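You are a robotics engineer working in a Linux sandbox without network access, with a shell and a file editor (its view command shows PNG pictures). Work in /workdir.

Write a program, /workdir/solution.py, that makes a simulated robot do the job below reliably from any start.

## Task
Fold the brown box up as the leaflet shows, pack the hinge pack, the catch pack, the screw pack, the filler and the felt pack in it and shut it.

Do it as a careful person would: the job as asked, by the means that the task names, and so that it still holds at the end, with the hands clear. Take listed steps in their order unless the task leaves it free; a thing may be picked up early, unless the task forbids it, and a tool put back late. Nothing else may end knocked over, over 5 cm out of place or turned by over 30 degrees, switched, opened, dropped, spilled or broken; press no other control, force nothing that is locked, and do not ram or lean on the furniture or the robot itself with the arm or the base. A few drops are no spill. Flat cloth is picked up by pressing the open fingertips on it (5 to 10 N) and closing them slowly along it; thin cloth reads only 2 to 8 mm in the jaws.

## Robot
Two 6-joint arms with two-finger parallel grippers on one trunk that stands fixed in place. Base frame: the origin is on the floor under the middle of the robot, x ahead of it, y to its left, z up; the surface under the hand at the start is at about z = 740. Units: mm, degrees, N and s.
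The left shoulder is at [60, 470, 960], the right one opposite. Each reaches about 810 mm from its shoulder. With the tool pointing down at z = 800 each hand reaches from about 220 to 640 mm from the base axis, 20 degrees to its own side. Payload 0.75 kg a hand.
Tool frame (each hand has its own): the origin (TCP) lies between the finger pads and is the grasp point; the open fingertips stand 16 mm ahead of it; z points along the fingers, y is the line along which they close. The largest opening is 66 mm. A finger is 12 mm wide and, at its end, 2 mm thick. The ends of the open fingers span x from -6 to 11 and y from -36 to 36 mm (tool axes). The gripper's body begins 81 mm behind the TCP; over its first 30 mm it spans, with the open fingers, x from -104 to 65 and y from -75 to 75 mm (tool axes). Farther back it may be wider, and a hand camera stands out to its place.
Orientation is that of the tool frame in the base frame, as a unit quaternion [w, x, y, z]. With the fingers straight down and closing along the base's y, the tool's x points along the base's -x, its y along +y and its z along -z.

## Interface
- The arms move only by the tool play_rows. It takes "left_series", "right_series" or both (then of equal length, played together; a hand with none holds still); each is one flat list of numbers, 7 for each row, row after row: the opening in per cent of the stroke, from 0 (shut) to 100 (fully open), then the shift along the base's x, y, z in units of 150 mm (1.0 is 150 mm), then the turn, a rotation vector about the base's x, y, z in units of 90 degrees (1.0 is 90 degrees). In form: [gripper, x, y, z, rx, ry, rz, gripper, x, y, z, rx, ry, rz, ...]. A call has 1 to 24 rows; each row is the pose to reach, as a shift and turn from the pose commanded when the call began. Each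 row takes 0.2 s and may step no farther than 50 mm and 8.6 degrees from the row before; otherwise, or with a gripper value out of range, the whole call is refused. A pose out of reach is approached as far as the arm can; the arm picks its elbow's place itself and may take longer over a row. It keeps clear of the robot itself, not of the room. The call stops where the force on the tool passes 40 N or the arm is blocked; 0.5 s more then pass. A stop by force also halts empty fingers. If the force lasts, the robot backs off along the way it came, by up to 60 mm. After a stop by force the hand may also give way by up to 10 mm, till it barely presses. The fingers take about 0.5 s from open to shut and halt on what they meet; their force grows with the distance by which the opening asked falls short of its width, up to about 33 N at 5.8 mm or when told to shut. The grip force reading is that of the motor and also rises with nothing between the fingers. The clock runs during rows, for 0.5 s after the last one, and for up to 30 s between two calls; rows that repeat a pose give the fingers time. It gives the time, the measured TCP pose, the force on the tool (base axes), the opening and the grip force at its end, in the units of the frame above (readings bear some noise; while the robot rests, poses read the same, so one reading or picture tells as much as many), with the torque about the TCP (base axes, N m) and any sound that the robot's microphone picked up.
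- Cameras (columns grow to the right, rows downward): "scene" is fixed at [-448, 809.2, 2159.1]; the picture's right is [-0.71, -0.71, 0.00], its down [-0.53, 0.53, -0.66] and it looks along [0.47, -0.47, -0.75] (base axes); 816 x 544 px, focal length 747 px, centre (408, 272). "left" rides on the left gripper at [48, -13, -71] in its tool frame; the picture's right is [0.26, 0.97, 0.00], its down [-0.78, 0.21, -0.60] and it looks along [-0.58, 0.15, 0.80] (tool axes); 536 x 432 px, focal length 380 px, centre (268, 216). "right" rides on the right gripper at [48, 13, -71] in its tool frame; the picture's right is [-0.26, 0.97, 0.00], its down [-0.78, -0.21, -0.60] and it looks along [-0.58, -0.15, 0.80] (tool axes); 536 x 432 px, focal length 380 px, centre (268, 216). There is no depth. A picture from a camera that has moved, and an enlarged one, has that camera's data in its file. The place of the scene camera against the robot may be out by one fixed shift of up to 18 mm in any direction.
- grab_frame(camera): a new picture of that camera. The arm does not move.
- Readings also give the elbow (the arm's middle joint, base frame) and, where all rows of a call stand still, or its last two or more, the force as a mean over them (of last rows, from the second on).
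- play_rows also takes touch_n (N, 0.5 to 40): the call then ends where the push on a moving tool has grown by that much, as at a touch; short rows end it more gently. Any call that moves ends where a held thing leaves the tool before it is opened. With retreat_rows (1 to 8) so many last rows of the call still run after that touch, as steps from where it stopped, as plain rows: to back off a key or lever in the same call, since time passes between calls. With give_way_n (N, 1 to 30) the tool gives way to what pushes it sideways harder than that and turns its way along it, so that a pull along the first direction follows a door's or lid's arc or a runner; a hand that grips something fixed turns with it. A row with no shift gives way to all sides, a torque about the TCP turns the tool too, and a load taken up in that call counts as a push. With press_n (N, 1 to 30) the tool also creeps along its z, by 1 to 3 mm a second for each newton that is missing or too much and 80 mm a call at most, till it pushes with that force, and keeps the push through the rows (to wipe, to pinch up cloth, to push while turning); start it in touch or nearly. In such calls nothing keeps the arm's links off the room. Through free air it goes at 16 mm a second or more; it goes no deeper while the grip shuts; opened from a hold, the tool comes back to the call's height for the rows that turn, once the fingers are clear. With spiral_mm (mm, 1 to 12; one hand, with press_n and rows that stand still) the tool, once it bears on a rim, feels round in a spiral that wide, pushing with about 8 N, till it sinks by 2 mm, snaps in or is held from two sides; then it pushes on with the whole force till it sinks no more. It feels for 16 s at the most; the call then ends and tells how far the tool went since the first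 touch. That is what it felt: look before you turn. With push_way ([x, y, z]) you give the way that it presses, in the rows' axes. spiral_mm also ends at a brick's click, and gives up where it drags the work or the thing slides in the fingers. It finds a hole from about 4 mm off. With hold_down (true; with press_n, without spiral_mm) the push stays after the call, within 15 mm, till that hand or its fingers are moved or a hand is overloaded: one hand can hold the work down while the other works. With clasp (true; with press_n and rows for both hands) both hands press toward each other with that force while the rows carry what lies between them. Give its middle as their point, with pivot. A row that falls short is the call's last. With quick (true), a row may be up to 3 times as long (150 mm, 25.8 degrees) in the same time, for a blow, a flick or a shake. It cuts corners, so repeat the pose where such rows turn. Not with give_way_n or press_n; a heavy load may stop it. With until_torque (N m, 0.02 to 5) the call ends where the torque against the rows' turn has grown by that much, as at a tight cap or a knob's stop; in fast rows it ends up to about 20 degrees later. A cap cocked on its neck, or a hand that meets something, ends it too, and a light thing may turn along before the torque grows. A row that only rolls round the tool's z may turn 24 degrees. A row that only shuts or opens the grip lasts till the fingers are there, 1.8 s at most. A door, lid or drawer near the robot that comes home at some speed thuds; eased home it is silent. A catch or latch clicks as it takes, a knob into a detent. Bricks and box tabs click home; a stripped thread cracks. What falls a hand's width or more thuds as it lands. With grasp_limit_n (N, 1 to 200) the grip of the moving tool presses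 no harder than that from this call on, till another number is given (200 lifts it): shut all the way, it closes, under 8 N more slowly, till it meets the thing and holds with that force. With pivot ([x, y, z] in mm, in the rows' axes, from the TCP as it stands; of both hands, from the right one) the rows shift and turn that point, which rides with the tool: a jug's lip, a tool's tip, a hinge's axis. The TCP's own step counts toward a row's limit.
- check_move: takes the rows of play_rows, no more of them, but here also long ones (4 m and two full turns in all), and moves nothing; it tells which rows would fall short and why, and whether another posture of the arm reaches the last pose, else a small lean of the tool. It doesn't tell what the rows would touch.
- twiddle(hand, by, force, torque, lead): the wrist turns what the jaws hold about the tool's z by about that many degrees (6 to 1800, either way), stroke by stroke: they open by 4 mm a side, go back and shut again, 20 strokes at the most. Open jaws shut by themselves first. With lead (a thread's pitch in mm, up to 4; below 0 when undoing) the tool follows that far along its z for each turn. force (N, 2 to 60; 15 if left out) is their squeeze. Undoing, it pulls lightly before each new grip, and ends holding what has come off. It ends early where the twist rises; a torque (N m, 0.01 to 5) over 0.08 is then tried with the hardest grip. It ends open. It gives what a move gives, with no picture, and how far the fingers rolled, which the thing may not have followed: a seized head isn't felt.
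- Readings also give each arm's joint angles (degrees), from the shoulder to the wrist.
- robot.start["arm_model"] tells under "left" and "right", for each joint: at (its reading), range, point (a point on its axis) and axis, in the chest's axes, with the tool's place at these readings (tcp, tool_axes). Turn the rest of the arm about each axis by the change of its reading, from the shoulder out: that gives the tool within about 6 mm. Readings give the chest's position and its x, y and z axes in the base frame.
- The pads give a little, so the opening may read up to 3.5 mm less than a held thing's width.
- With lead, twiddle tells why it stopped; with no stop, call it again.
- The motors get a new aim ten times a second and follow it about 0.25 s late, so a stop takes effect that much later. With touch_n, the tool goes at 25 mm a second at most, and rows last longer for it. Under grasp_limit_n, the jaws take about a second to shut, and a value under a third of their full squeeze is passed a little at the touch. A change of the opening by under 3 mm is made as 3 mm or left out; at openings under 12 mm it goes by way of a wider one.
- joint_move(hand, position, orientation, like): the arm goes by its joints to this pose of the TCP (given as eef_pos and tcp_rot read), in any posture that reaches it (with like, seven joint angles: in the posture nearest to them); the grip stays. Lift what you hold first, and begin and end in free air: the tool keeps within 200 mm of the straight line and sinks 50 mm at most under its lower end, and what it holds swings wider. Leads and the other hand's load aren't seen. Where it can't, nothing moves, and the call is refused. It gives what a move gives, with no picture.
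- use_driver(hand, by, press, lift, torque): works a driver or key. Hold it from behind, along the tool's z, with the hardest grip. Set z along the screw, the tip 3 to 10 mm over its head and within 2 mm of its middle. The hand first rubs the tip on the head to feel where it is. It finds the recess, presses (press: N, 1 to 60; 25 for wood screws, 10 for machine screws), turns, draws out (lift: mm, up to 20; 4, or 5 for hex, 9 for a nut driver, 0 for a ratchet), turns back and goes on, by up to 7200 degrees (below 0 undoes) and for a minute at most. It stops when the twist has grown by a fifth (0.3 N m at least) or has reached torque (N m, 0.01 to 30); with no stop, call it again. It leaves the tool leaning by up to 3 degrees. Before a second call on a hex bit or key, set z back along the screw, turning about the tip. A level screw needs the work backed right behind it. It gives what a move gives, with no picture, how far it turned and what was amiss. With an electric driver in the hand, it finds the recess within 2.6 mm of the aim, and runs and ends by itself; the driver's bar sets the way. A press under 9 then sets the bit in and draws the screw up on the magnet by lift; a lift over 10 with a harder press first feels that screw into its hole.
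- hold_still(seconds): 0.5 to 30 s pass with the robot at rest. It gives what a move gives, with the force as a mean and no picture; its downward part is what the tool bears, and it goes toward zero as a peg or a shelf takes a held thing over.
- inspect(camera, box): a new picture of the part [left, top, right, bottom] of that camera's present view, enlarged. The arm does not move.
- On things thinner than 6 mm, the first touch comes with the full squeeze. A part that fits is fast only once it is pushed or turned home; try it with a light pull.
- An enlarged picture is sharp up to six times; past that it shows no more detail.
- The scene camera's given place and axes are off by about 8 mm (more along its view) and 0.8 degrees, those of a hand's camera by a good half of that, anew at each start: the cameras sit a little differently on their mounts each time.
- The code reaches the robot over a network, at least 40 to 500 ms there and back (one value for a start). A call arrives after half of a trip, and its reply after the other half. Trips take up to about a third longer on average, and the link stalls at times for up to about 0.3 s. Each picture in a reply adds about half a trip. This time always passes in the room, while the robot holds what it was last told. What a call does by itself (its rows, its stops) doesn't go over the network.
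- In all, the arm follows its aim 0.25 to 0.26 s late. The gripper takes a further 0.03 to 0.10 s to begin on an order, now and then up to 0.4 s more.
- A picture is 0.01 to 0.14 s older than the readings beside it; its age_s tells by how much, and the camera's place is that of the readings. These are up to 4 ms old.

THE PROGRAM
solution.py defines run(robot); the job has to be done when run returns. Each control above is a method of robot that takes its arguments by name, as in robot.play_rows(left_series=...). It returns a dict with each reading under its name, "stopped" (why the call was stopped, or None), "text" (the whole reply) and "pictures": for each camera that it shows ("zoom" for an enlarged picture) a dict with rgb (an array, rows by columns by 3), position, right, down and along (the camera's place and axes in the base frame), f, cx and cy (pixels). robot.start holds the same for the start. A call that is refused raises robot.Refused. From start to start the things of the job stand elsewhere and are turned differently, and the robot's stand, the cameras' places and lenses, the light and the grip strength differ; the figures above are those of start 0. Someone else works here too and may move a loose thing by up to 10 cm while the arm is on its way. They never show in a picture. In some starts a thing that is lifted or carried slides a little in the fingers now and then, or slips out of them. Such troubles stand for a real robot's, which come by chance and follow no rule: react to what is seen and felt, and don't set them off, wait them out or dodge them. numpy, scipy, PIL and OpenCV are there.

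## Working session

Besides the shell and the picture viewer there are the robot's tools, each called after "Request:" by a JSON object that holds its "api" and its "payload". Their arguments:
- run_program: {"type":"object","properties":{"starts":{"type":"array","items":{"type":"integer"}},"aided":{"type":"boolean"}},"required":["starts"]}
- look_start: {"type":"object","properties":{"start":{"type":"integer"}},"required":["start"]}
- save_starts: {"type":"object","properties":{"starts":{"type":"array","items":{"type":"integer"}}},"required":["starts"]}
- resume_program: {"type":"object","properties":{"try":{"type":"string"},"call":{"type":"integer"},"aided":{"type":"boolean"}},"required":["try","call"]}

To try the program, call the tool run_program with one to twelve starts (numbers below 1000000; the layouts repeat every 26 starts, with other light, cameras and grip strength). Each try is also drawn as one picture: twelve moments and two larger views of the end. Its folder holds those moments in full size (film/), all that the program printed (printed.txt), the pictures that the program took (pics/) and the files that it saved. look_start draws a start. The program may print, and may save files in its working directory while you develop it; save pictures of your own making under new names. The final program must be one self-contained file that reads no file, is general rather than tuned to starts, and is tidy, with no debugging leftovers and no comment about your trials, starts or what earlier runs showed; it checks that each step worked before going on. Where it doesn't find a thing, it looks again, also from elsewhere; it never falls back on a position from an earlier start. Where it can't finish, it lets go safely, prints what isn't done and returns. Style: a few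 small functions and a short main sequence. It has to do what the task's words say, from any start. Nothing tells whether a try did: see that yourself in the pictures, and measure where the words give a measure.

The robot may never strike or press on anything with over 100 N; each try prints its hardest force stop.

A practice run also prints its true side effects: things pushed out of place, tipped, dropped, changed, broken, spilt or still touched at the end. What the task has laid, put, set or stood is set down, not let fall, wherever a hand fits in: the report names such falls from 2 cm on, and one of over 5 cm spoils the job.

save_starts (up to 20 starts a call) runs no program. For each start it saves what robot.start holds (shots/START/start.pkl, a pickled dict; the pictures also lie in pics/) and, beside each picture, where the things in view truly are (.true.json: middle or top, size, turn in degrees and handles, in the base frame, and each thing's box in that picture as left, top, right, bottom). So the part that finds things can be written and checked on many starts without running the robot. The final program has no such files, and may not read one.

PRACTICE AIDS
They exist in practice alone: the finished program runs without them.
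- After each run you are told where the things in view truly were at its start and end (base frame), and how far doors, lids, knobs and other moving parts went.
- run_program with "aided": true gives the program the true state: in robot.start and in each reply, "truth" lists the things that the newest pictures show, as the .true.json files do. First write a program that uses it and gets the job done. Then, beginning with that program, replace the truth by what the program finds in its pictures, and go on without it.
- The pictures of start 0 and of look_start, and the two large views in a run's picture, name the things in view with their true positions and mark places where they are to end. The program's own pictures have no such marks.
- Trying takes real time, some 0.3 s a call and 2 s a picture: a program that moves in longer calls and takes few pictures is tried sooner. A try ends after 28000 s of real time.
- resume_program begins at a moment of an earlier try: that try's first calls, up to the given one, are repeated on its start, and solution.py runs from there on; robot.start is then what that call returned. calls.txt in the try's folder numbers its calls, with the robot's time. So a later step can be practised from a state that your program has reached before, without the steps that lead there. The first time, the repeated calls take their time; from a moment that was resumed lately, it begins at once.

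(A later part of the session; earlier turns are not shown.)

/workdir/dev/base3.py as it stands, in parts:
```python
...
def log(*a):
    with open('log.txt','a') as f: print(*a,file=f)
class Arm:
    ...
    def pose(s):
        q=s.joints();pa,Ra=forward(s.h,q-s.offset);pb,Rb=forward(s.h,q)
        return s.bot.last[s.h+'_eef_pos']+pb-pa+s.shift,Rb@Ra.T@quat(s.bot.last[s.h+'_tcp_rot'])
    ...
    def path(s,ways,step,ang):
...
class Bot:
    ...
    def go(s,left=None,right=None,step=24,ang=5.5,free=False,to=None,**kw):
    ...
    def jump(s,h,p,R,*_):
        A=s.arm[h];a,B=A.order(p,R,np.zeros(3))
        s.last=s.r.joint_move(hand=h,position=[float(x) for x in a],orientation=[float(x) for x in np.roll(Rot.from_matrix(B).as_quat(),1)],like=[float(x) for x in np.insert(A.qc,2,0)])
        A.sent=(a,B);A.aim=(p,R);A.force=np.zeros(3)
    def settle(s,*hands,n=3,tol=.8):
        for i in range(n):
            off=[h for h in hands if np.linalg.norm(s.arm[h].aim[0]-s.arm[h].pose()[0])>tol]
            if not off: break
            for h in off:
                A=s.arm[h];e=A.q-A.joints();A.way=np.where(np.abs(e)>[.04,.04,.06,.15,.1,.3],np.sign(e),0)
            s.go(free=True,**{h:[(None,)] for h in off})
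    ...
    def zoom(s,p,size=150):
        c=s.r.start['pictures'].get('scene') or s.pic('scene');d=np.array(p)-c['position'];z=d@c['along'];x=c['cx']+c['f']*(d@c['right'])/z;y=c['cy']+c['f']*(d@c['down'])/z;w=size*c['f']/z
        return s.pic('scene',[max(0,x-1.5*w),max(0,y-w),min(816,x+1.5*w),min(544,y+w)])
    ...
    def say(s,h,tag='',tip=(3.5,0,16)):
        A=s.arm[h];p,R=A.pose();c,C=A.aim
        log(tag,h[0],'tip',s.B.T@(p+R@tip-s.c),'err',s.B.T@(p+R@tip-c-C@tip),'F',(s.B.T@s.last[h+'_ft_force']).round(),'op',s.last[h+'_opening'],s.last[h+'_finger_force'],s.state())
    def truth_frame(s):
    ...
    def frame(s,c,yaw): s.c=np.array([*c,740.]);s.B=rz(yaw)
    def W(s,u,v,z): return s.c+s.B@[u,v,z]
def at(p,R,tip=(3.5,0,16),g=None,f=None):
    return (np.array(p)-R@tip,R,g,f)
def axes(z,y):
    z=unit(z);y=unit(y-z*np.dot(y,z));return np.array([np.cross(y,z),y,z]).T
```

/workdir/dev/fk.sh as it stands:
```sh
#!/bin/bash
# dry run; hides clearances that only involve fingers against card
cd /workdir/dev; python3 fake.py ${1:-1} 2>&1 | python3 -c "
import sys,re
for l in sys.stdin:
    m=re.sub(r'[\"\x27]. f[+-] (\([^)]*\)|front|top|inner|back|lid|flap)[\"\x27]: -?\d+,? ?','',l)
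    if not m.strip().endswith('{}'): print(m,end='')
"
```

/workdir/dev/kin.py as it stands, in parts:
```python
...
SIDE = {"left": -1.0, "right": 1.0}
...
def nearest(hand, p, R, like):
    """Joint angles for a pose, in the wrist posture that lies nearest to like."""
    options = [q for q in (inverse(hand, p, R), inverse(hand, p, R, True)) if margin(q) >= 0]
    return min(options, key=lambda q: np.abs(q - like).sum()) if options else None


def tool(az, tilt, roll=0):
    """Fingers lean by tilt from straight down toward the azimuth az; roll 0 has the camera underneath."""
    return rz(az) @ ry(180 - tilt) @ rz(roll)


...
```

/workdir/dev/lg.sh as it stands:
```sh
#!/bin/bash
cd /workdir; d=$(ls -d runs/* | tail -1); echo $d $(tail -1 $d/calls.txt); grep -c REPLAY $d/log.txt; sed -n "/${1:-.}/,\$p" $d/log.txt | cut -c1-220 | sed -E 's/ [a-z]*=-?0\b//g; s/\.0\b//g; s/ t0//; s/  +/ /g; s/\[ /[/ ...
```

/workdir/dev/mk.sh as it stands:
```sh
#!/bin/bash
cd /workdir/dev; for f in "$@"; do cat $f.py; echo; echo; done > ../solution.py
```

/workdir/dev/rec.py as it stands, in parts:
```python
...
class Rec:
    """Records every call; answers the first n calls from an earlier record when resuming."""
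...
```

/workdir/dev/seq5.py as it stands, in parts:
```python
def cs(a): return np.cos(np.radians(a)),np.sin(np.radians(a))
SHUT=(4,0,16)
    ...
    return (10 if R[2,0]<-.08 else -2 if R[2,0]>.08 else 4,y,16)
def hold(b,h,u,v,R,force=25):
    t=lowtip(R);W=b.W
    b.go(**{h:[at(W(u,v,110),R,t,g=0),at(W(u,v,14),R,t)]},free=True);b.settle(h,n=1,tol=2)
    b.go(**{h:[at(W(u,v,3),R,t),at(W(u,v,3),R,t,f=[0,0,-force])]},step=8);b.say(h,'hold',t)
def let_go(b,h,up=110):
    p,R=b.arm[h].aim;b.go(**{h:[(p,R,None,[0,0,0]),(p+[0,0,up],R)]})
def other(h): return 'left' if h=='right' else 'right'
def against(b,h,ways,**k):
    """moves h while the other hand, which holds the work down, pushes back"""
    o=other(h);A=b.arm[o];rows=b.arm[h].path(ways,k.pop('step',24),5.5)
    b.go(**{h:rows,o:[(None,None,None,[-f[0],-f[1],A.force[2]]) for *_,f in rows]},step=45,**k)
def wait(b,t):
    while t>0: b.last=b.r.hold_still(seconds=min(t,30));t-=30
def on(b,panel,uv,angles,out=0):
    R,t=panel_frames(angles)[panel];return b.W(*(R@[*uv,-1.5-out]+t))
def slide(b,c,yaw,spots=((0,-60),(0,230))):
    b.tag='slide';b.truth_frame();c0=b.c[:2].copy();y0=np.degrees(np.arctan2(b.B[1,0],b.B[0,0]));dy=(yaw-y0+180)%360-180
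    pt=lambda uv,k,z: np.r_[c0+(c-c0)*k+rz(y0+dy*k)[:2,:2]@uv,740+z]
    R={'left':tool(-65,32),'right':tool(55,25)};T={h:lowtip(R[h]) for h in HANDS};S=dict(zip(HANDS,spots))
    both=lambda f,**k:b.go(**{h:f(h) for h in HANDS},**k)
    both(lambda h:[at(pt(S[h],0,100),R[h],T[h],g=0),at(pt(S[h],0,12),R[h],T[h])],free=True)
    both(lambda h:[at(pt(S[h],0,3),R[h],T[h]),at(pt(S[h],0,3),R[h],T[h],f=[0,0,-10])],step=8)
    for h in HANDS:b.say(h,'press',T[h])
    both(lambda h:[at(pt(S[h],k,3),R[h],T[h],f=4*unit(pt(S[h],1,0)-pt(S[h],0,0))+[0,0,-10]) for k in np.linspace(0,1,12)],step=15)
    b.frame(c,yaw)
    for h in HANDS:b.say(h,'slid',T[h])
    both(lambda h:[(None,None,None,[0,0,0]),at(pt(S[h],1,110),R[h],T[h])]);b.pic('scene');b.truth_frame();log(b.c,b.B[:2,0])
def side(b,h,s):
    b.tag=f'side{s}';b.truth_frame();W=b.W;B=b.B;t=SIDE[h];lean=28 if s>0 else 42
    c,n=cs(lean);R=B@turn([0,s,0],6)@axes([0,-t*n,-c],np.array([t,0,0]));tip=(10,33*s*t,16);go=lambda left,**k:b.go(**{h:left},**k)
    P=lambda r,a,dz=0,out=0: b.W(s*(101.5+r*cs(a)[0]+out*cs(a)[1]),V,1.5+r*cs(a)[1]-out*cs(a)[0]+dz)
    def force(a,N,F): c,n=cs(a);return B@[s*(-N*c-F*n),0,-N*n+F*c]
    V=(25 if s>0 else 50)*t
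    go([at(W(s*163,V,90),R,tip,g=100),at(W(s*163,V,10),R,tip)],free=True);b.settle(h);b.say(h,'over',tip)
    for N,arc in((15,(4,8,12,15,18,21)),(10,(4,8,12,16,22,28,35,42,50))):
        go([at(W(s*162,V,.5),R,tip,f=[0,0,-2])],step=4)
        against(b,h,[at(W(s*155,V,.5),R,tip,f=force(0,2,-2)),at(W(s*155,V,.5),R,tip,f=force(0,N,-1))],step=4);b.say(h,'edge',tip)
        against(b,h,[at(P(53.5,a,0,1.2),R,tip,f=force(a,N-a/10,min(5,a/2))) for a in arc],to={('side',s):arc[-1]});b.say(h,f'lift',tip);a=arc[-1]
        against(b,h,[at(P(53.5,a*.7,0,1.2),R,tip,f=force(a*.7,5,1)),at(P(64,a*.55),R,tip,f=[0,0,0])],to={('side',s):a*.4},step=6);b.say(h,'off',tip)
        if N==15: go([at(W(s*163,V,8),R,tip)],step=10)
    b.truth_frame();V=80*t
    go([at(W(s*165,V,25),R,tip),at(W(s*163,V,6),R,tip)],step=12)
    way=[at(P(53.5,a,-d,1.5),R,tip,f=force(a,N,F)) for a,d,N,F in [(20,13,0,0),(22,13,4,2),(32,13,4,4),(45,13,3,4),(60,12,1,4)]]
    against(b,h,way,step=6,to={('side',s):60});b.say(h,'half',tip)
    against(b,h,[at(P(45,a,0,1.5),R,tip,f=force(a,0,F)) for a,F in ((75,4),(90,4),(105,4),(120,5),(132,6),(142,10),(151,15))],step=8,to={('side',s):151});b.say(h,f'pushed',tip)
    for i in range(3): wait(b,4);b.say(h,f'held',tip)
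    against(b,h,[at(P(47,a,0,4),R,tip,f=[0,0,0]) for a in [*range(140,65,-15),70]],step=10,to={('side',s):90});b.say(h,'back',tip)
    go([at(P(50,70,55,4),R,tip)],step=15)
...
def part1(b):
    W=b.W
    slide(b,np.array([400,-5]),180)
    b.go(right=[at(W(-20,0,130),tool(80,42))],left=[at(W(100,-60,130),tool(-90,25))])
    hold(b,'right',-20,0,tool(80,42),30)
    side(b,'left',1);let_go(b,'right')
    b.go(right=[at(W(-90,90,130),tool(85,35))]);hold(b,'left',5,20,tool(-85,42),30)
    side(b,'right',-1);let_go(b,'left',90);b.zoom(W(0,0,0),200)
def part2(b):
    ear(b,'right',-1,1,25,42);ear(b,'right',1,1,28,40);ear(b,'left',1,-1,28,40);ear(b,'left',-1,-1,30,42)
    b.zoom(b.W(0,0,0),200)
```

```bash
cd /workdir; dev/lg.sh | sed -E 's/\[(39|40)[0-9], -?[0-9]+, 741\] (180|-180|179|-179) //'
```

```text
runs/024_start1 107 241.8 s inspect
0
press l tip [1.2 -61.1 3.3] err [1.2 -1.1 0.3] F [-1. -0. 14.] op 0 22.1 [408, 14, 741] 170 
press r tip [1.8 233.1 3.3] err [1.8 3.1 0.3] F [1. 3. 11.] op 0 22.4 [408, 14, 741] 170 
slid l tip [5.5 -64.8 4. ] err [5.5 -4.8 1. ] F [-1. 0. 1.] op 0 22.7 [413, 5, 741] 174 
slid r tip [10.3 224.3 3.4] err [10.3 -5.7 0.4] F [8. -2. 14.] op 0 23 [413, 5, 741] 174 
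[414. 3.3 740. ] [-1. 0.1]
hold r tip [-19.6 0.5 3.2] err [0.4 0.5 0.2] F [2. 6. 24.] op 0 22.3 [414, 4, 741] 174 
over l tip [167.5 -28.8 8.6] err [4.5 -3.8 -1.4] F [-1. -0. 1.] op 65.9 0 [414, 4, 741] 174 
edge l tip [154.1 -27.4 2.3] err [-0.9 -2.4 1.8] F [6. -3. 1.] op 65.9 0 [414, 4, 741] 174 
lift l tip [142.3 -23.1 33.5] err [-9.6 1.9 14. ] F [0. -0. -2.] op 65.9 0 [413, 4, 741] 174 
off l tip [164.1 -22.1 24.5] err [-0.1 2.9 10.2] F [-2. 3. -2.] op 65.9 0 [413, 4, 741] 174 
edge l tip [155.5 -28.3 1.5] err [0.5 -3.3 1. ] F [1. -2. 2.] op 65.9 0.1 [413, 4, 741] 174 
lift l tip [136.4 -22.6 52. ] err [-0.4 2.4 10.3] F [1. 0. -2.] op 65.9 0 [413, 4, 741] 174.5
off l tip [158.5 -21.2 42.1] err [0.3 3.8 11. ] F [-2. 3. -2.] op 65.9 0 [413, 4, 741] 174.5
half l tip [130. -76.9 48.6] err [0.5 3.1 13.5] F [0. 0. -2.] op 65.9 0 [413, 4, 741] 174.5
pushed l tip [67.5 -84.1 16.8] err [4.6 -4.1 -7.9] F [4. -2. 1.] op 65.9 0.1 [413, 5, 741] 174.5
held l tip [66.2 -83.9 16.3] err [3.3 -3.9 -8.3] F [3. -1. 2.] op 65.9 0 [413, 5, 741] 174.5
held l tip [65.2 -83.5 16. ] err [2.4 -3.5 -8.6] F [2. -2. 2.] op 65.9 0 [413, 5, 741] 174.5
held l tip [64.7 -83.5 15.7] err [1.9 -3.5 -8.9] F [2. -1. 1.] op 65.9 0 [413, 5, 741] 174.5
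back l tip [119.9 -76.3 55.5] err [-1.4 3.7 11.2] F [-3. 2. -3.] op 65.9 0 [413, 5, 741] 174.5
hold l tip [5.8 20.2 3. ] err [0.8 0.2 0. ] F [-4. 2. 27.] op 0 23.4 [413, 5, 741] 174.5
over r tip [-163.9 48.7 12.8] err [-0.9 -1.3 2.8] F [-3. -2. -2.] op 65.9 0 [413, 5, 741] 174.5
edge r tip [-154.1 50.2 2.2] err [0.9 0.2 1.7] F [-13. -2. -3.] op 65.9 0.3 [413, 5, 741] 174 ls=1.6.5
lift r tip [-148.3 50.6 24.9] err [3.5 0.6 5.4] F [-15. -5. -3.] op 65.9 0.6 [413, 5, 741] 174 ls=27.2.5
off r tip [-160.2 49.8 15.8] err [4. -0.2 1.4] F [5. 4. 1.] op 65.9 0.1 [413, 5, 741] 174 ls=9.7.5
edge r tip [-152.7 49.8 2.1] err [2.3 -0.2 1.6] F [-11. -4. -2.] op 65.9 0.7 [413, 5, 741] 174 ls=10.9.5
lift r tip [-136.2 50. 41.6] err [0.6 0. -0.1] F [-8. -4. -2.] op 65.9 0 [413, 5, 741] 174 ls=48.7.5
off r tip [-154.7 49.6 32.7] err [3.6 -0.4 1.6] F [5. 3. 1.] op 65.9 0 [413, 5, 741] 174 ls=20.5
half r tip [-133.3 80.6 40.7] err [-3.7 0.6 5.6] F [-9. -4. -4.] op 65.9 0.2 [413, 5, 741] 174 ls=53.7.5
pushed r tip [-65.4 80.3 31.9] err [-2.5 0.3 7.3] F [-2. 2. 16.] op 65.9 0.1 [413, 5, 741] 174 lbe=-12.3 ls=141.7.5 lfe=-12.3
held r tip [-60.6 80.6 24.6] err [2.2 0.6 0. ] F [-5. -3. 12.] op 65.9 0 [413, 5, 741] 174 lbe=-46 ls=152.1.5 lfe=-48.7
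held r tip [-60.4 80.5 24.4] err [2.4 0.5 -0.3] F [-5. -2. 13.] op 65.9 0 [413, 5, 741] 174 lbe=-45.9 ls=152.5.5 lfe=-50.6
held r tip [-60.3 80.6 24.4] err [2.5 0.6 -0.3] F [-5. -2. 13.] op 65.9 0 [413, 5, 741] 174 lbe=-45.9 ls=152.5.5 lfe=-51.1
back r tip [-111.7 75.1 50.4] err [9.6 -4.9 6.1] F [13. 8. 9.] op 64.5 0.1 [415, 7, 742] 175 lbe=-18.9 ls=76.6.5
pinched l tip [-105.7 -20.1 38.3] err [-1.3 -0.1 2.9] F [5. -1. 2.] op 1.9 33.2 [415, 9, 742] 175 ls=85.5 lbe=-19.1 lfe=-27.3
45 r tip [-88.1 137.8 44.7] err [-3. 2.8 5.6] F [-4. -1. -2.] op 0 24.8 [415, 10, 741] 175 ls=85.5 lbe=30 lfe=-27.3
90 r tip [-64.8 108.5 45.1] err [-2. 2.8 4. ] F [-5. -3. -1.] op 0 24.8 [415, 10, 741] 175 lbe=82.2 ls=85.5 lfe=-27.3
top r tip [-69.9 70.7 41.7] err [1.2 0.5 1.4] F [4. 5. 2.] op 0 25.1 [415, 10, 741] 175 lbe=134.1 ls=85.4 lfe=-27.3
held r tip [-71.1 69.8 41.9] err [-0.1 -0.4 1.6] F [2. 2. 2.] op 0 24.7 [415, 10, 741] 175 lbe=135.6 ls=85.2 lfe=-27.3
back r tip [-73.9 118.1 42.7] err [0.4 -0.5 2.7] F [2. 2. 1.] op 0 24.9 [415, 10, 741] 175 lbe=79.9 ls=85.3 lfe=-27.3
left r tip [-76.3 119. 106.9] err [-2. 0.4 6.9] F [1. 0. -2.] op 0 25.2 [415, 10, 741] 175 ls=85.3 lbe=79.9 lfe=-27.3
pinched l tip [106.7 -22.5 30.1] err [2.2 -2.5 -5.2] F [-0. 0. 2.] op 0 25.8 [415, 10, 741] 175.5
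45 r tip [86.4 136.3 39.6] err [1.3 1.4 0.5] F [2. 3. 1.] op 0 24.7 [415, 10, 741] 175.5 lbe=79.9
90 r tip [64.1 106.3 40.1] err [1.3 0.6 -0.9] F [2. 3. 1.] op 0 24.6 [415, 10, 741] 175.5 lbe=79.9
top r tip [70.6 70.3 39. ] err [-0.5 0.1 -1.3] F [2. 3. 1.] op 0 25 [415, 10, 741] 175.5 lbe=79.9 ls=85.3
held r tip [70.1 68. 39.2] err [-1. -2.2 -1.1] F [1. 2. 1.] op 0 24.5 [415, 10, 741] 175.5 lbe=79.9 ls=85.3
back r tip [75.9 120.3 37.8] err [1.6 1.7 -2.2] F [-3. -4. -2.] op 0 25 [415, 10, 741] 175.5 lbe=79.9
left r tip [75.3 117.2 99.5] err [1. -1.4 -0.6] F [0. 0. -2.] op 0 24.9 [415, 10, 741] 175.5 lbe=79.9
pinched r tip [104.5 22.6 33.4] err [0.1 2.6 -2. ] F [-0. -3. -1.] op 0 25.8 [415, 10, 741] 175.5 lbe=79.9 ls=85.3
45 l tip [89.7 -133.9 40.4] err [4.6 1.1 1.3] F [2. -1. 1.] op 0 26.2 [415, 10, 741] 175.5 lbe=79.9 lfe=-27.3
90 l tip [68.5 -104.7 40.8] err [5.7 1. -0.2] F [3. -2. 0.] op 0 25.7 [415, 10, 741] 175.5 lfe=-27.3 lbe=79.9
top l tip [78.4 -69.9 38.3] err [7.3 0.3 -2. ] F [-3. 1. -1.] op 0 26.2 [415, 10, 741] 175.5 lbe=79.9 ls=85.3
held l tip [79.1 -69.8 39.8] err [8.1 0.4 -0.5] F [-3. 1. -2.] op 0 25.6 [415, 10, 741] 175.5 lbe=79.9 ls=85.3
back l tip [80.7 -117.6 39. ] err [6.4 1. -1. ] F [-3. 2. -2.] op 0 25.9 [415, 10, 741] 175.5 lbe=79.9 lfe=-27.3
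left l tip [78. -116.1 101.3] err [3.8 2.5 1.2] F [0. -0. -3.] op 0 25.4 [415, 10, 741] 175.5 lbe=79.9 lfe=-27.3
pinched r tip [-104.6 20.5 35.1] err [-0.2 0.5 -0.3] F [-2. -3. 4.] op 1.9 33 [416, 10, 741] 175 ls=85.3 lfe=-27.3 lbe=79.9
45 l tip [-74.7 -141.1 23.3] err [10.4 -6.1 -15.8] F [-6. 1. -2.] op 0 25.9 [416, 10, 741] 175 lfe=45.1 ls=85.5 lbe=79.9
90 l tip [-52.3 -111.9 26.4] err [10.5 -6.2 -14.6] F [-5. 0. -2.] op 0 25.8 [416, 10, 741] 175 lfe=83.2 ls=85.5 lbe=79.9.5
top l tip [-65.8 -72.7 44.5] err [5.2 -2.5 4.2] F [5. -3. 1.] op 0 26 [416, 9, 741] 175 lfe=131 ls=85.5 lbe=79.9.5
held l tip [-66.4 -71.7 44.4] err [4.6 -1.5 4.1] F [3. -1. -0.] op 0 25.1 [416, 9, 741] 175 lfe=132 ls=85.5 lbe=79.9
back l tip [-66. -120.4 34.8] err [8.3 -1.8 -5.2] F [3. -0. -0.] op 0 25.9 [416, 9, 741] 175 lfe=77.8 ls=85.6 lbe=79.8
left l tip [-66.2 -121.7 85.7] err [8. -3.1 -14.4] F [-0. 0. -2.] op 0 25.5 [416, 9, 742] 175 ls=85.6 lfe=77.7 lbe=79.8
```

```bash
cd /workdir/dev; cat > an9.py <<'E'
import sys,pickle;sys.path.insert(0,'/workdir/dev')
from kin import *
np.set_printoptions(suppress=True,precision=2,linewidth=200)
def quat(q): return Rot.from_quat([q[1],q[2],q[3],q[0]]).as_matrix()
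def calls(run):
    f=open(f'/workdir/runs/{run}/rec.pkl','rb');s=pickle.load(f);out=[]
    while 1:
        try: out.append(pickle.load(f))
        except EOFError: return s,out
J=lambda r,h:np.array(r[h+'_joint angles'])[[0,1,3,4,5,6]]
def series(run):
    """per call and hand: commanded joints per row, joints before and after"""
    s,C=calls(run);sent={h:(np.array(s[h+'_eef_pos']),quat(s[h+'_tcp_rot'])) for h in SIDE};last=s;out=[]
    for i,(n,k,r) in enumerate(C):
        if isinstance(r,str) or 'left_eef_pos' not in r: continue
        for h in SIDE:
            rows=[]
            if n=='play_rows' and k.get(h+'_series'):
                p0,R0=sent[h]
                for x in np.reshape(k[h+'_series'],(-1,7)): sent[h]=(p0+150*x[1:4],Rot.from_rotvec(x[4:]*np.pi/2).as_matrix()@R0);rows.append(sent[h])
            elif n=='joint_move' and k['hand']==h: sent[h]=(np.array(k['position']),quat(k['orientation']));rows=[sent[h]]
            else: rows=[sent[h]]
            Q=[nearest(h,p-[-.3,-.3*SIDE[h],.5],R,J(r,h)) for p,R in rows]
            if any(q is None for q in Q): continue
            out.append(dict(i=i+1,h=h,n=n,moved=bool(k.get(h+'_series')),cmd=np.array(Q),q0=J(last,h),q=J(r,h),F=np.array(r[h+'_ft_force']),t=r['clock']))
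        last=r
    return out
if __name__=='__main__':
    for d in series(sys.argv[1]):
        if d['h']==sys.argv[2] and d['moved'] and int(sys.argv[3])<=d['i']<=int(sys.argv[4]):
            c=d['cmd'];v=c[-1]-c[max(-len(c),-2)]
            print(d['i'],len(c),'q',d['q'].round(0),'e',(d['q']-c[-1]).round(1),'v',v.round(1),'dq',(d['q']-d['q0']).round(1),d['F'].round())
E
python3 an9.py 024_start1 left 1 32
```

```text
1 17 q [ 41.  36. 100.  50.  20. -64.] e [-0.6 -1.1  1.1  1.7  2.  -2.1] v [ 0.   3.  -1.4  5.6 -2.1 -5.9] dq [ -19.9   15.8   40.2   50.2  -80.8 -125. ] [-2.  2.  2.]
2 5 q [ 42.  39. 100.  52.  17. -66.] e [-0.7 -2.1  0.6  2.4  1.4 -2.6] v [ 0.   0.3  0.1 -0.   0.1  0. ] dq [ 0.6  2.4 -0.2  2.  -2.3 -2.1] [ 1.  0. 14.]
3 12 q [ 45.  38. 101.  50.  16. -62.] e [-0.9 -0.1  0.6  3.1  1.6 -3.5] v [ 0.3  0.2 -0.1 -0.4 -0.1  0.6] dq [ 3.2 -0.7  1.2 -1.8 -1.1  4.3] [ 1. -0.  1.]
4 8 q [ 45.  25.  98.  28.  30. -38.] e [-0.5  1.6  0.6  1.7  1.  -1.8] v [ 0.  -2.3 -0.9 -2.6  2.9  2.9] dq [  0.  -13.3  -2.9 -22.3  13.4  24. ] [ 0.  1. -2.]
6 10 q [ 47.  17. 104.  31.  44. -59.] e [-0.7  1.4 -0.6  0.8  1.9 -0.8] v [0. 0. 0. 0. 0. 0.] dq [  2.4  -8.    6.5   2.5  14.6 -20.8] [ 2. -3. -1.]
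10 7 q [ 54.  32. 110.  50.  20. -83.] e [-0.6 -1.3  0.3 -1.   2.3  0.5] v [-0.   2.9 -0.8  5.8 -2.  -6.1] dq [  7.3  15.    5.2  19.8 -24.3 -24.6] [-1.  1.  1.]
11 1 q [ 55.  32. 110.  53.  20. -85.] e [-0.7 -1.1  0.8 -0.5  2.2  0.1] v [0. 0. 0. 0. 0. 0.] dq [ 0.3  0.2  0.   2.2 -0.1 -1.7] [-2.  2.  1.]
12 1 q [ 55.  32. 109.  51.  20. -84.] e [-0.7 -1.1  0.7 -0.7  2.2  0.3] v [0. 0. 0. 0. 0. 0.] dq [ 0.1  0.  -0.3 -1.5  0.   1. ] [-1.  1.  1.]
13 1 q [ 55.  32. 110.  52.  20. -84.] e [-0.7 -1.1 -0.1 -1.1  2.2  0.8] v [0. 0. 0. 0. 0. 0.] dq [0.  0.  0.6 0.4 0.  0.1] [1. 0. 1.]
14 3 q [ 55.  33. 110.  56.  19. -88.] e [-0.6 -1.2  1.  -0.1  2.3 -0.5] v [-0.   0.6 -0.1  1.  -0.2 -1.1] dq [-0.1  1.5 -0.3  4.5 -0.6 -4.4] [-2.  3.  1.]
15 6 q [ 53.  34. 108.  54.  21. -88.] e [-0.1 -0.7  0.8 -0.4  2.7 -0.2] v [-0.3 -0.1 -0.1 -0.  -0.3  0. ] dq [-1.5  0.6 -1.9 -1.9  1.5  0.6] [-6.  3.  1.]
16 6 q [ 53.  30. 107.  49.  22. -82.] e [-0.5  1.4  0.7  0.2  1.8 -0.5] v [-0.1 -0.2 -0.1 -0.8  0.4  0.8] dq [-0.6 -3.9 -0.5 -5.3  1.4  5.6] [ 0.  0. -2.]
17 5 q [ 55.  30. 110.  52.  20. -84.] e [-0.8  1.2  0.   0.   2.2 -0.5] v [ 0.8 -0.4  0.9  0.6 -0.3 -0.1] dq [ 2.3 -0.1  2.6  3.2 -2.  -1.7] [ 2. -3. -2.]
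18 1 q [ 55.  32. 110.  54.  20. -86.] e [-0.6 -1.3  1.   0.1  2.3 -0.5] v [0. 0. 0. 0. 0. 0.] dq [-0.1  2.   0.   1.9 -0.4 -2. ] [-1.  3.  2.]
19 2 q [ 55.  34. 110.  57.  19. -89.] e [-0.6 -1.1  1.   0.6  2.2 -1.1] v [-0.1  0.7 -0.1  1.1 -0.3 -1.3] dq [-0.1  1.5 -0.2  2.8 -0.6 -3.1] [-2.  2.  1.]
20 5 q [ 53.  34. 108.  54.  21. -88.] e [-0.5 -0.8  1.  -0.1  2.3 -0.5] v [-0.2 -0.1 -0.1 -0.  -0.3  0. ] dq [-1.5  0.5 -1.6 -2.3  1.7  0.9] [-1.  2.  2.]
21 9 q [ 52.  29. 105.  44.  27. -77.] e [-0.3  1.5  0.7  1.1  1.4 -1.2] v [-0.5 -0.2 -0.9 -1.4  1.3  1.1] dq [ -1.5  -5.4  -3.1 -10.8   5.7  10.6] [-1. -0. -2.]
22 6 q [ 54.  28. 109.  46.  23. -78.] e [-0.7  1.2 -0.2 -0.5  2.3  0.2] v [ 0.6 -0.4  0.7  0.4 -0.3 -0. ] dq [ 2.6 -0.5  3.7  2.7 -3.9 -0.7] [ 2. -3. -2.]
23 7 q [  49.   28.  119.   68.   19. -105.] e [-0.7 -1.3  0.4 -2.3  2.3  1.8] v [-0.1  1.6 -0.3  3.9 -0.6 -4.2] dq [ -5.1  -0.4  10.6  21.5  -3.5 -27.2] [-0.  1.  2.]
24 12 q [ 45.  25. 113.  53.  27. -93.] e [-0.7  1.2  0.4 -0.3  2.4  0. ] v [-0.3 -0.2 -0.7 -1.4  0.8  1.2] dq [ -3.9  -2.9  -5.9 -15.    7.6  12.6] [-0. -0. -2.]
25 15 q [ 40.  35. 101.  47.  32. -90.] e [-0.4 -0.9  0.5 -0.5  2.6  0.4] v [-0.2  0.8 -0.4  0.2 -0.8 -0.4] dq [ -5.8  10.5 -12.8  -6.2   5.1   2.4] [-3.  2.  1.]
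29 13 q [ 45.  25. 112.  49.  28. -89.] e [-0.9  1.4 -0.8 -1.4  2.9  1. ] v [ 0.7 -0.4  1.5  1.4 -1.2 -1. ] dq [  5.4 -11.   11.4   2.3  -4.    1.6] [ 3. -2. -3.]
30 4 q [ 45.  17. 110.  40.  36. -78.] e [-0.8  1.6 -0.1  0.4  2.1 -0.8] v [ 0.  -1.8 -0.6 -2.2  2.   2.6] dq [ 0.2 -7.5 -1.6 -9.3  8.3 10.3] [-0. -0. -2.]
```

```bash
cd /workdir
cd dev; python3 - <<'E'
s=open('seq5.py').read()
s=s.replace("""    both(lambda h:[at(pt(S[h],0,100)""","""    for h in HANDS: b.jump(h,*at(pt(S[h],0,110),R[h],T[h]))
    both(lambda h:[at(pt(S[h],0,100)""")
s=s.replace("""    b.frame(c,yaw)
""","""    b.frame(c,yaw)
    for h in HANDS:b.say(h,'slid',T[h])
    both(lambda h:[(None,None,None,b.arm[h].force+.8*(b.arm[h].aim[0]-b.arm[h].pose()[0])*[1,1,0])])
""")
s=s.replace("V=80*t","V=45*t;o=other(h);let_go(b,o,10);hold(b,o,-20*s,-40*t,b.arm[o].aim[1],25,20)")
s=s.replace("def hold(b,h,u,v,R,force=25):","def hold(b,h,u,v,R,force=25,over=110):").replace("at(W(u,v,110),R,t,g=0)","at(W(u,v,over),R,t,g=0)")
s=s.replace("(142,10),(151,15)","(142,10),(150,14)").replace("for i in range(3): wait(b,4)","for i in range(2): wait(b,6)").replace("top=146","top=154")
open('seq5.py','w').write(s)
E
cat > seq6a.py <<'E'
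SY=-1
def Rf(b,tilt): c,n=cs(tilt);return b.B@axes([0,n,-c],np.array([0,SY,0.]))
def front(b,h='left'):
    b.tag='front';b.truth_frame();W=b.W;B=b.B;go=lambda left,**k:b.go(**{h:left},**k)
    R=Rf(b,25);tip=(4,-33*SY,16);F=lambda y,z:B@[0,y,z];N=7
    b.go(right=[at(W(0,45,110),tool(80,35))],left=[at(W(0,-170,130),b.arm[h].aim[1])]);b.jump(h,*at(W(0,-222,110),R,tip));hold(b,'right',0,45,tool(80,35),25)
    go([at(W(0,-222,90),R,tip,g=100),at(W(0,-222,10),R,tip)],free=True);b.settle(h);b.say(h,'over',tip)
    for k in range(2):
        go([at(W(0,-221,1),R,tip,f=[0,0,-2])],step=4)
        against(b,h,[at(W(0,-213,1),R,tip,f=F(2,-2)),at(W(0,-213,1),R,tip,f=F(N,-1))],step=4);b.say(h,'edge',tip)
        for v,z,t in((-212,10,27),(-210,20,31),(-206,32,37),(-199,45,44),(-190,58,50)):
            against(b,h,[at(W(0,v,z),Rf(b,t),tip,f=F(N-z/20,2))],step=5);b.say(h,f'lift {z}',tip)
        against(b,h,[at(W(0,-203,38),Rf(b,45),tip,f=F(2,1)),at(W(0,-222,22),Rf(b,40),tip,f=[0,0,0])],to={'front':10},step=6);b.say(h,'off',tip)
        if k==0: go([at(W(0,-222,8),R,tip)],step=10)
    R=Rf(b,42)
    go([at(W(0,-226,22),R,SHUT,g=0),at(W(0,-226,8),R,SHUT),at(W(0,-212,7),R,SHUT)],step=8);b.say(h,'under',SHUT)
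    for A in((12,24,36),(48,60,72),(82,90)):
        against(b,h,[at(on(b,'inner',(0,-197),{'front':a},1),R,SHUT,f=F(2.5*cs(a)[1],2.5*cs(a)[0])) for a in A],step=12,to={'front':A[-1]});b.say(h,f'front {A[-1]}',SHUT)
def roll(b,h='left'):
    b.tag='roll';W=b.W;B=b.B;go=lambda left,**k:b.go(**{h:left},**k);F=lambda y,z:B@[0,y,z]
    for A in([(15,42,10),(30,40,25)],[(45,32,45),(60,25,62)],[(75,20,60),(90,15,0)],[(105,8,0),(120,0,0)],[(135,-4,0),(150,-5,0)],[(165,-5,0),(180,-4,0)]):
        ways=[]
        for psi,tilt,gap in A:
            ang={'front':90,'top':min(90,psi*.75),'inner':psi-min(90,psi*.75)};p=on(b,'inner',(0,-197),ang,0);vp=((p-b.c)@B)[1];c,n=cs(psi)
            gap=gap or (vp+103)/cs(tilt)[0]
            ways.append(at(p,Rf(b,tilt),(4,SY*(gap/2+(1 if psi<90 else 0)),16),g=gap/.66,f=F(max(7*c,4),-7*n)))
        against(b,h,ways,step=8,to=ang);b.say(h,f'roll {psi}',SHUT)
        if psi in(60,120,180): b.zoom(W(0,-100,20),120)
    go([(None,None,0)]*3);b.say(h,'shut',SHUT)
    go([(None,None,40,[0,0,0])]*2);b.say(h,'open',SHUT)
    let_go(b,h,70);b.say(h,'up',SHUT);b.zoom(W(0,-100,20),120)
E
cat > seq6.py <<'E'
def run(robot):
    b=Bot(Rec(robot),1);b.frame((407,13),169.56)
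    part1(b);part2(b);front(b);roll(b)
E
./mk.sh kin box base3 rec seq5 seq6a seq6; ./fk.sh 1 | grep -v -E "joints': [6-8],? ?\}|platform': [5-8],? ?\}"
```

```text
54 side-1 {"l rail ('side', 1)": 6, "l rail ('ear', 1, -1)": 8}
57 side-1 {"l rail ('side', 1)": 6, "l rail ('ear', 1, -1)": 8, }
60 side-1 {"l rail ('side', 1)": 6, "l rail ('ear', 1, -1)": 8}
61 side-1 {"l rail ('side', 1)": 6, "l rail ('ear', 1, -1)": 8}
62 side-1 {"l rail ('side', 1)": 6, "l rail ('ear', 1, -1)": 8}
64 ear-11 {"l cam ('ear', -1, -1)": 6}
65 ear-11 {"l cam ('ear', -1, -1)": 6, }
66 ear-11 {"l cam ('ear', -1, -1)": 6, }
67 ear-11 {"l cam ('ear', -1, -1)": 6, }
68 ear-11 {"l cam ('ear', -1, -1)": 6, }
70 ear-11 {"l cam ('ear', -1, -1)": 6, }
71 ear-11 {"l cam ('ear', -1, -1)": 6, }
74 ear11 {'r rail platform': 1}
76 ear11 {'r rail platform': 3}
84 ear1-1 {'l rail platform': 1}
86 ear1-1 {'l rail platform': 3, }
132 roll {'hands': 5}
133 roll {'hands': 7}
fake ok 300.10000000000014 138
```

Request:
{"api": "run_program", "payload": {"starts": [1], "aided": true}}

```text
start 1: the program ran to its end; ended at 309 s after 156 calls; force stops 0; side effects: fit box is still touched; picture: runs/025_start1/film.png
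truly, at the start (base frame, mm): brown box middle [407.0, 13.0, 741.0], turned 170.0 degrees; hinge pack middle [354.0, 287.0, 750.0], turned 129.0 degrees; brown box inside top [407.0, 12.0, 743.0], turned 170.0 degrees; catch pack middle [364.0, -473.0, 750.0], turned -135.0 degrees; screw pack middle [477.0, 304.0, 750.0], turned -156.0 degrees; filler middle [455.0, -459.0, 750.0], turned 169.0 degrees; felt pack middle [325.0, -393.0, 749.0], turned 177.0 degrees; brown box lid middle [361.0, -234.0, 741.0], turned to 0.0 degrees (shut 90.0, open 0.0); brown box right side middle [281.0, 37.0, 741.0], turned to 0.0 degrees (shut 90.0, open 0.0); brown box right lid wing middle [245.0, -216.0, 741.0], turned to 0.0 degrees (shut 90.0, open 0.0); brown box right front ear middle [304.0, 162.0, 741.0], turned to -0.0 degrees (shut 90.0, open 0.0); brown box back wall middle [384.0, -113.0, 741.0], turned to -0.0 degrees (shut 90.0, open 0.0); brown box lid flap middle [340.0, -350.0, 741.0], turned to 0.0 degrees (shut 90.0, open 0.0); brown box left lid wing middle [477.0, -259.0, 741.0], turned to 0.0 degrees (shut 90.0, open 0.0); brown box right back ear middle [258.0, -89.0, 741.0], turned to 0.0 degrees (shut 90.0, open 0.0); brown box front wall middle [430.0, 139.0, 741.0], turned to -0.0 degrees (shut 90.0, open 0.0)
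truly, at the end (base frame, mm): brown box middle [414.0, 2.0, 741.0], turned 177.0 degrees; hinge pack middle [354.0, 287.0, 750.0], turned 129.0 degrees; brown box inside top [414.0, 0.0, 743.0], turned 177.0 degrees; catch pack middle [364.0, -473.0, 750.0], turned -135.0 degrees; screw pack middle [477.0, 304.0, 750.0], turned -156.0 degrees; filler middle [455.0, -459.0, 750.0], turned 169.0 degrees; felt pack middle [328.0, -409.0, 749.0], turned 176.0 degrees; brown box back wall middle [407.0, -126.0, 741.0], turned to 0.1 degrees (shut 90.0, open 0.0); brown box left back ear middle [483.0, -101.0, 771.0], turned to 88.0 degrees (shut 90.0, open 0.0); brown box right back ear middle [334.0, -94.0, 771.0], turned to 85.6 degrees (shut 90.0, open 0.0); brown box left front ear middle [495.0, 99.0, 771.0], turned to 84.1 degrees (shut 90.0, open 0.0); brown box right front ear middle [345.0, 108.0, 771.0], turned to 83.2 degrees (shut 90.0, open 0.0); brown box front wall middle [421.0, 130.0, 742.0], turned to 0.3 degrees (shut 90.0, open 0.0); brown box left side middle [518.0, -4.0, 768.0], turned to 84.5 degrees (shut 90.0, open 0.0); brown box right side middle [310.0, 8.0, 768.0], turned to 84.6 degrees (shut 90.0, open 0.0); brown box wall top middle [423.0, 160.0, 742.0], turned to 0.4 degrees (shut 90.0, open 0.0)
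truly, parts that move: brown box lid turns from 90 (shut) to 0 (open) degrees: 0 at the start, 0 to 0.2 on the way, 0 at the end; brown box right side turns from 90 (shut) to 0 (open) degrees: 0 at the start, 0 to 155.7 on the way, 84.6 at the end; brown box right lid wing turns from 90 (shut) to 0 (open) degrees: 0 at the start, 0 to 0.2 on the way, 0.2 at the end; brown box right front ear turns from 90 (shut) to 0 (open) degrees: -0 at the start, -61.5 to 140.7 on the way, 83.2 at the end; brown box back wall turns from 90 (shut) to 0 (open) degrees: -0 at the start, -0.4 to 0.1 on the way, 0.1 at the end; brown box lid flap turns from 90 (shut) to 0 (open) degrees: 0 at the start, 0 to 0 on the way, 0 at the end; brown box left lid wing turns from 90 (shut) to 0 (open) degrees: 0 at the start, 0 to 0.2 on the way, 0.2 at the end; brown box right back ear turns from 90 (shut) to 0 (open) degrees: 0 at the start, -61.5 to 145 on the way, 85.6 at the end
```

```bash
cd /workdir; cat > dev/lg.sh <<'E'
#!/bin/bash
# newest run's log from a pattern on; repeats of box pose and angles are dropped
cd /workdir; d=${2:-$(ls -d runs/* | tail -1)}; echo $d $(tail -1 $d/calls.txt)
python3 - "$d" "${1:-.}" <<'P'
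import sys,re
old={};on=False
for l in open(sys.argv[1]+'/log.txt'):
    l=l.rstrip();on=on or re.search(sys.argv[2],l)
    m=re.search(r'\[\d+\.0, -?\d+\.0, \d+\.0\] \S+ t\d+',l)
    if m:
        if old.get('box')==m[0]: l=l.replace(m[0],'')
        old['box']=m[0]
    for k,v in re.findall(r' ([a-z]+)=(-?[\d.]+)',l):
        if abs(old.get(k,0)-float(v))<.6: l=l.replace(f' {k}={v}','')
        else: old[k]=float(v)
    if on: print(re.sub(r' +',' ',re.sub(r'(\d)\.0?(?!\d)',r'\1',l)).replace('[ ','[').replace(' ]',']').replace(' t0','')[:230])
P
grep -A30 Traceback $d/printed.txt | tail -3
E
dev/lg.sh
```

```text
runs/025_start1 156 308.6 s inspect
press l tip [-0.9 -61.1 3.5] err [-0.9 -1.1 0.5] F [4 -2 11] op 0 25.7 [408, 13, 741] 169
press r tip [0.9 231.8 3] err [0.9 1.8 0] F [5 4 12] op 0 23.3 
slid l tip [1.8 -63.9 3.8] err [1.8 -3.9 0.8] F [-3 -2 4] op 0 26.3 [407, 2, 741] 177
slid r tip [3.2 226.9 3.3] err [3.2 -3.1 0.3] F [9 1 14] op 0 23.2 
slid l tip [7.4 -59.4 4.1] err [7.4 0.6 1.1] F [1 0 1] op 0 25.7 [408, 0, 741] 177
slid r tip [1.2 228.6 3.5] err [1.2 -1.4 0.5] F [7 -3 13] op 0 23.2 
[408.6 -0.4 740] [-1 0.1]
hold r tip [-21.5 0.6 3.3] err [-1.5 0.6 0.3] F [0 -2 25] op 0 22.5 [409, 0, 741] 177
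over l tip [163.3 -24.2 9.9] err [0.3 0.8 -0.1] F [1 -1 -1] op 65.9 0.1 
edge l tip [153.3 -27.8 -2.2] err [-1.7 -2.8 -2.7] F [12 -5 3] op 65.9 0.2 
lift l tip [151.6 -27.8 12.5] err [-0.3 -2.8 -7.1] F [8 -1 -6] op 65.9 0.8 rs=15.9
off l tip [164.6 -28.3 12.5] err [0.4 -3.3 -1.8] F [-3 2 -2] op 65.9 0.1 [409, -1, 741] 177 rs=2.2
edge l tip [153.3 -28.5 -2] err [-1.7 -3.5 -2.5] F [9 -4 2] op 65.9 0.1 
lift l tip [140 -28.7 34.8] err [3.2 -3.7 -6.9] F [6 -1 -4] op 65.9 0.5 rs=43.1
off l tip [158.7 -28.1 29.5] err [0.5 -3.1 -1.5] F [-2 2 -2] op 65.9 0.1 rs=17.9
hold r tip [-19.8 39.8 3.2] err [0.2 -0.2 0.2] F [2 7 23] op 0 23.2 [409, 0, 741] 177
half l tip [134.3 -46.7 31.7] err [4.8 -1.7 -3.4] F [6 -0 -4] op 65.9 0.1 rs=50.2
pushed l tip [65.9 -46 26.5] err [2.6 -1 1.2] F [12 -8 18] op 65.9 0.2 rs=146.7 rfe=-25.3 rbe=-25.2
held l tip [63 -46.2 21.9] err [-0.3 -1.2 -3.4] F [5 -2 8] op 65.9 0.1 rs=154.4 rfe=-57.1 rbe=-57
held l tip [62.7 -46.2 21.2] err [-0.6 -1.2 -4.1] F [5 -1 8] op 65.9 0 rs=155.7 rfe=-61.5 rbe=-61.5
back l tip [122.4 -47.4 42.5] err [1.1 -2.4 -1.8] F [-3 3 -3] op 65.9 0.1 rs=92.7 rfe=-33.4 rbe=-33.4
hold l tip [4.8 20.1 3.1] err [-0.2 0.1 0.1] F [4 -4 25] op 0 25.9 [409, -1, 741] 177
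over r tip [-162.5 48.1 11.7] err [0.5 -1.9 1.7] F [6 3 1] op 65.9 0.1 
edge r tip [-154 50.5 1] err [1 0.5 0.5] F [-14 -4 -1] op 65.9 0.4 
lift r tip [-152.1 51.3 15.6] err [-0.2 1.3 -4] F [-16 -4 -5] op 65.9 0 [410, -1, 741] 177 ls=16.2
off r tip [-163.9 50.2 14.7] err [0.3 0.2 0.4] F [6 4 1] op 65.9 0 ls=1.8
edge r tip [-154 49.5 0.9] err [1 -0.5 0.4] F [-13 -5 -2] op 65.9 0.1 
lift r tip [-136.5 50.4 39.2] err [0.3 0.4 -2.5] F [-11 -4 -3] op 65.9 0.4 [410, -2, 741] 176 ls=48.8
off r tip [-157.1 50.3 30.8] err [1.2 0.3 -0.3] F [5 4 1] op 65.9 0.1 ls=21.2
hold l tip [19.3 -40.3 3.2] err [-0.7 -0.3 0.2] F [6 -4 22] op 0 26.4 [409, -2, 741] 177
half r tip [-128.2 44.7 29.8] err [1.4 -0.3 -5.3] F [-9 -5 -5] op 65.9 0.1 [409, -2, 741] 176 ls=57.4
pushed r tip [-70.1 48.4 29.5] err [-6.8 3.4 4.2] F [-8 1 11] op 65.9 0.3 [409, -3, 741] 176 ls=139.9 lbe=-9.1 lfe=-9.1
held r tip [-67.7 48.5 26.5] err [-4.4 3.5 1.2] F [-8 1 9] op 65.9 0.1 ls=145.1 lbe=-24 lfe=-24
held r tip [-66.8 48.5 25.4] err [-3.6 3.5 0.1] F [-6 1 10] op 65.9 0.1 ls=146.9 lbe=-27.9 lfe=-27.9
back r tip [-120.6 45.9 43.7] err [0.7 0.9 -0.6] F [5 3 1] op 65.9 0 ls=87.2 lbe=-12.9 lfe=-12.9
pinched l tip [-105.3 -20.7 36] err [-0.8 -0.7 0.6] F [-5 3 0] op 1.9 33.2 [410, -3, 742] 176 ls=85.6
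45 r tip [-89.4 135.6 44.2] err [-4.3 0.7 5.1] F [-5 -1 -1] op 0 24 [411, -1, 742] 175 lbe=31.7
90 r tip [-65.3 105.1 44.9] err [-2.5 -0.6 3.9] F [-4 -3 -2] op 0 23.7 lbe=88.1
top r tip [-77.4 64.7 43] err [-1.4 -2.4 3.1] F [5 3 1] op 0 24.1 lbe=147.2
held r tip [-78.8 63.5 43.1] err [-2.8 -3.6 3.2] F [2 2 2] op 0 24.1 lbe=149
back r tip [-77.4 115.7 43] err [-3.2 -2.9 3] F [4 3 1] op 0 23.5 [411, -1, 742] 176 lbe=88.2
left r tip [-77.8 116.3 106] err [-3.5 -2.4 5.9] F [2 -0 -2] op 0 23.3 [412, -2, 742] 176 ls=84.9
pinched l tip [103.5 -20 36.6] err [-1 -0 1.3] F [0 1 0] op 1.9 33.2 [413, -2, 742] 176 rs=84.7
45 r tip [80.3 133.3 42.7] err [-4.8 -1.6 3.6] F [2 4 1] op 0 23.8 [414, 0, 742] 176 rbe=39.8
90 r tip [58.7 103.1 43.8] err [-4.1 -2.6 2.8] F [3 4 1] op 0 23.9 [414, 0, 741] 176 rbe=89
top r tip [73.3 65.9 41.2] err [-2.7 -1.2 1.3] F [1 2 2] op 0 23.7 rbe=143.4
held r tip [74.1 65.3 40.7] err [-1.9 -1.8 0.8] F [0 1 2] op 0 23.8 rbe=145
back r tip [75.7 120.8 37.1] err [1.4 2.1 -2.9] F [-2 -3 -2] op 0 23.7 rbe=85.7
left r tip [69.9 117.1 102.8] err [-4.4 -1.5 2.8] F [0 0 -2] op 0 23.3 [414, 0, 742] 176
pinched r tip [105.9 21 34.7] err [1.4 1 -0.7] F [-2 -3 4] op 1.9 32.9 [413, 1, 742] 177
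45 l tip [85.3 -137.6 38.6] err [0.2 -2.6 -0.5] F [4 -3 1] op 0 25.7 [413, 1, 741] 177 rfe=40.3
90 l tip [63.4 -109 38.7] err [0.6 -3.3 -2.3] F [2 -2 0] op 0 25.7 [412, 1, 741] 177 rfe=85.5
top l tip [74.4 -69.9 37.7] err [-1.6 -2.8 -2.2] F [-5 2 -2] op 0 25.3 [412, 0, 741] 177 rfe=140.6
held l tip [75.5 -70 38.7] err [-0.5 -2.9 -1.2] F [-2 1 -2] op 0 25.9 
back l tip [74.8 -119.9 38] err [0.5 -1.3 -2] F [-3 2 -3] op 0 25.5 rfe=83.3
left l tip [73.9 -120.9 97.9] err [-0.4 -2.3 -2.1] F [-0 -1 -3] op 0 25.5 
pinched r tip [-104.7 18.9 35.8] err [-0.2 -1.1 0.4] F [4 4 8] op 1.9 32.5 
45 l tip [-87 -138.1 37.9] err [-1.9 -3.2 -1.2] F [-5 -0 -0] op 0 25.9 lfe=36.4
90 l tip [-63.3 -107.6 39] err [-0.5 -1.9 -2] F [-5 0 -2] op 0 25.2 lfe=88.3
top l tip [-73.4 -67.5 40.2] err [2.6 -0.4 0.4] F [6 -3 1] op 0 25.5 [413, 0, 741] 177 lfe=141.3 ls=84.3
held l tip [-74 -66.9 40] err [2 0.2 0.1] F [2 -1 1] op 0 26.3 [413, 1, 741] 177 lfe=142.4
back l tip [-72.9 -118.9 41.4] err [1.4 -0.3 1.4] F [5 -2 2] op 0 26.1 lfe=84.2
left l tip [-72.3 -120 95.4] err [2 -1.3 -4.6] F [1 1 -2] op 0 25.8 [413, 1, 742] 177
hold r tip [-1.3 46 3.3] err [-1.3 1 0.3] F [3 4 20] op 0 25.9 [414, 1, 741] 177
over l tip [1.3 -222 10] err [1.3 -0 0] F [0 1 -1] op 65.9 0.1 
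edge l tip [0.4 -212.7 2] err [0.4 0.3 1] F [4 -5 2] op 65.9 0 
lift 10 l tip [0.3 -212.7 9.5] err [0.3 -0.7 -0.5] F [-3 -3 -3] op 65.9 0.4 iw=1 wt=1.3 fw=2.9
lift 20 l tip [0.3 -211.6 19.2] err [0.3 -1.6 -0.8] F [-2 -3 -2] op 65.9 0.7 iw=3.3 wt=3.8 fw=5.6
lift 32 l tip [0.4 -201.7 34.7] err [0.4 4.3 2.7] F [-3 1 -3] op 65.9 0.1 iw=0.5
lift 45 l tip [0.3 -196.1 47.9] err [0.3 2.9 2.9] F [-3 1 -2] op 65.9 0.1 
lift 58 l tip [-0.7 -186.8 61.3] err [-0.7 3.2 3.3] F [-3 2 -3] op 65.9 0.1 
off l tip [0.4 -221.8 22.3] err [0.4 0.2 0.3] F [-2 0 1] op 65.9 0 
edge l tip [-0.8 -213.4 1.8] err [-0.8 -0.4 0.8] F [5 -6 4] op 65.9 0 
lift 10 l tip [-1.2 -212.8 9.7] err [-1.2 -0.8 -0.3] F [-3 -3 -2] op 65.9 0.3 iw=1.1 wt=1.5 fw=3.4
lift 20 l tip [-1.2 -211.8 19.1] err [-1.2 -1.8 -0.9] F [-3 -4 -2] op 65.9 0 iw=3.3 wt=3.9 fw=6
lift 32 l tip [0.4 -202.6 34.3] err [0.4 3.4 2.3] F [-3 0 -2] op 65.9 0 iw=0.5 wt=0.5
lift 45 l tip [-0.5 -195.4 47.6] err [-0.5 3.6 2.6] F [-3 2 -2] op 65.9 0 
lift 58 l tip [-0.1 -187.7 61] err [-0.1 2.3 3] F [-3 1 -2] op 65.9 0.1 
off l tip [0 -222.2 22.4] err [0 -0.2 0.4] F [-0 0 1] op 65.9 0.1 [414, 2, 741] 177
under l tip [-1.4 -212.1 7.7] err [-1.4 -0.1 0.7] F [2 -0 2] op 0 23.9 
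front 36 l tip [-1.2 -180 57.1] err [-1.2 0.2 1.5] F [0 -0 -2] op 0 24.4 
front 72 l tip [0.9 -133.3 92.1] err [0.9 0.1 0.5] F [-0 -0 -2] op 0 23.5 
front 90 l tip [1.5 -103.9 97.7] err [1.5 0.1 0.7] F [3 -1 1] op 0 23.1 
roll 30 l tip [3.6 -90.9 81.6] err [3.6 1.8 -2.2] F [2 -2 0] op 25 0 
roll 60 l tip [3.1 -95.5 59.3] err [3.1 0.2 -5.6] F [3 -2 1] op 61.9 0 
roll 90 l tip [3.4 -81.5 45.8] err [3.4 -0.2 -7.1] F [4 -2 1] op 44.9 0.1 
roll 120 l tip [3.7 -81.2 32] err [3.7 1.9 -6.1] F [4 -4 0] op 39.9 0 
roll 150 l tip [2.9 -87.6 21.5] err [2.9 1.8 -4.1] F [3 -3 0] op 27.3 0 
roll 180 l tip [3.4 -94 16.2] err [3.4 4.3 -3] F [-5 4 -1] op 8.8 0.1 
shut l tip [3.5 -94.6 15.6] err [3.5 3.6 -3.6] F [-5 4 -2] op 0 25.6 
open l tip [2.1 -98.7 14.3] err [2.1 -0.5 -4.9] F [-4 4 -2] op 26 0 
up l tip [1.2 -99.5 84.3] err [1.2 -1.3 -4.9] F [-0 -0 -2] op 26 0.1 
```

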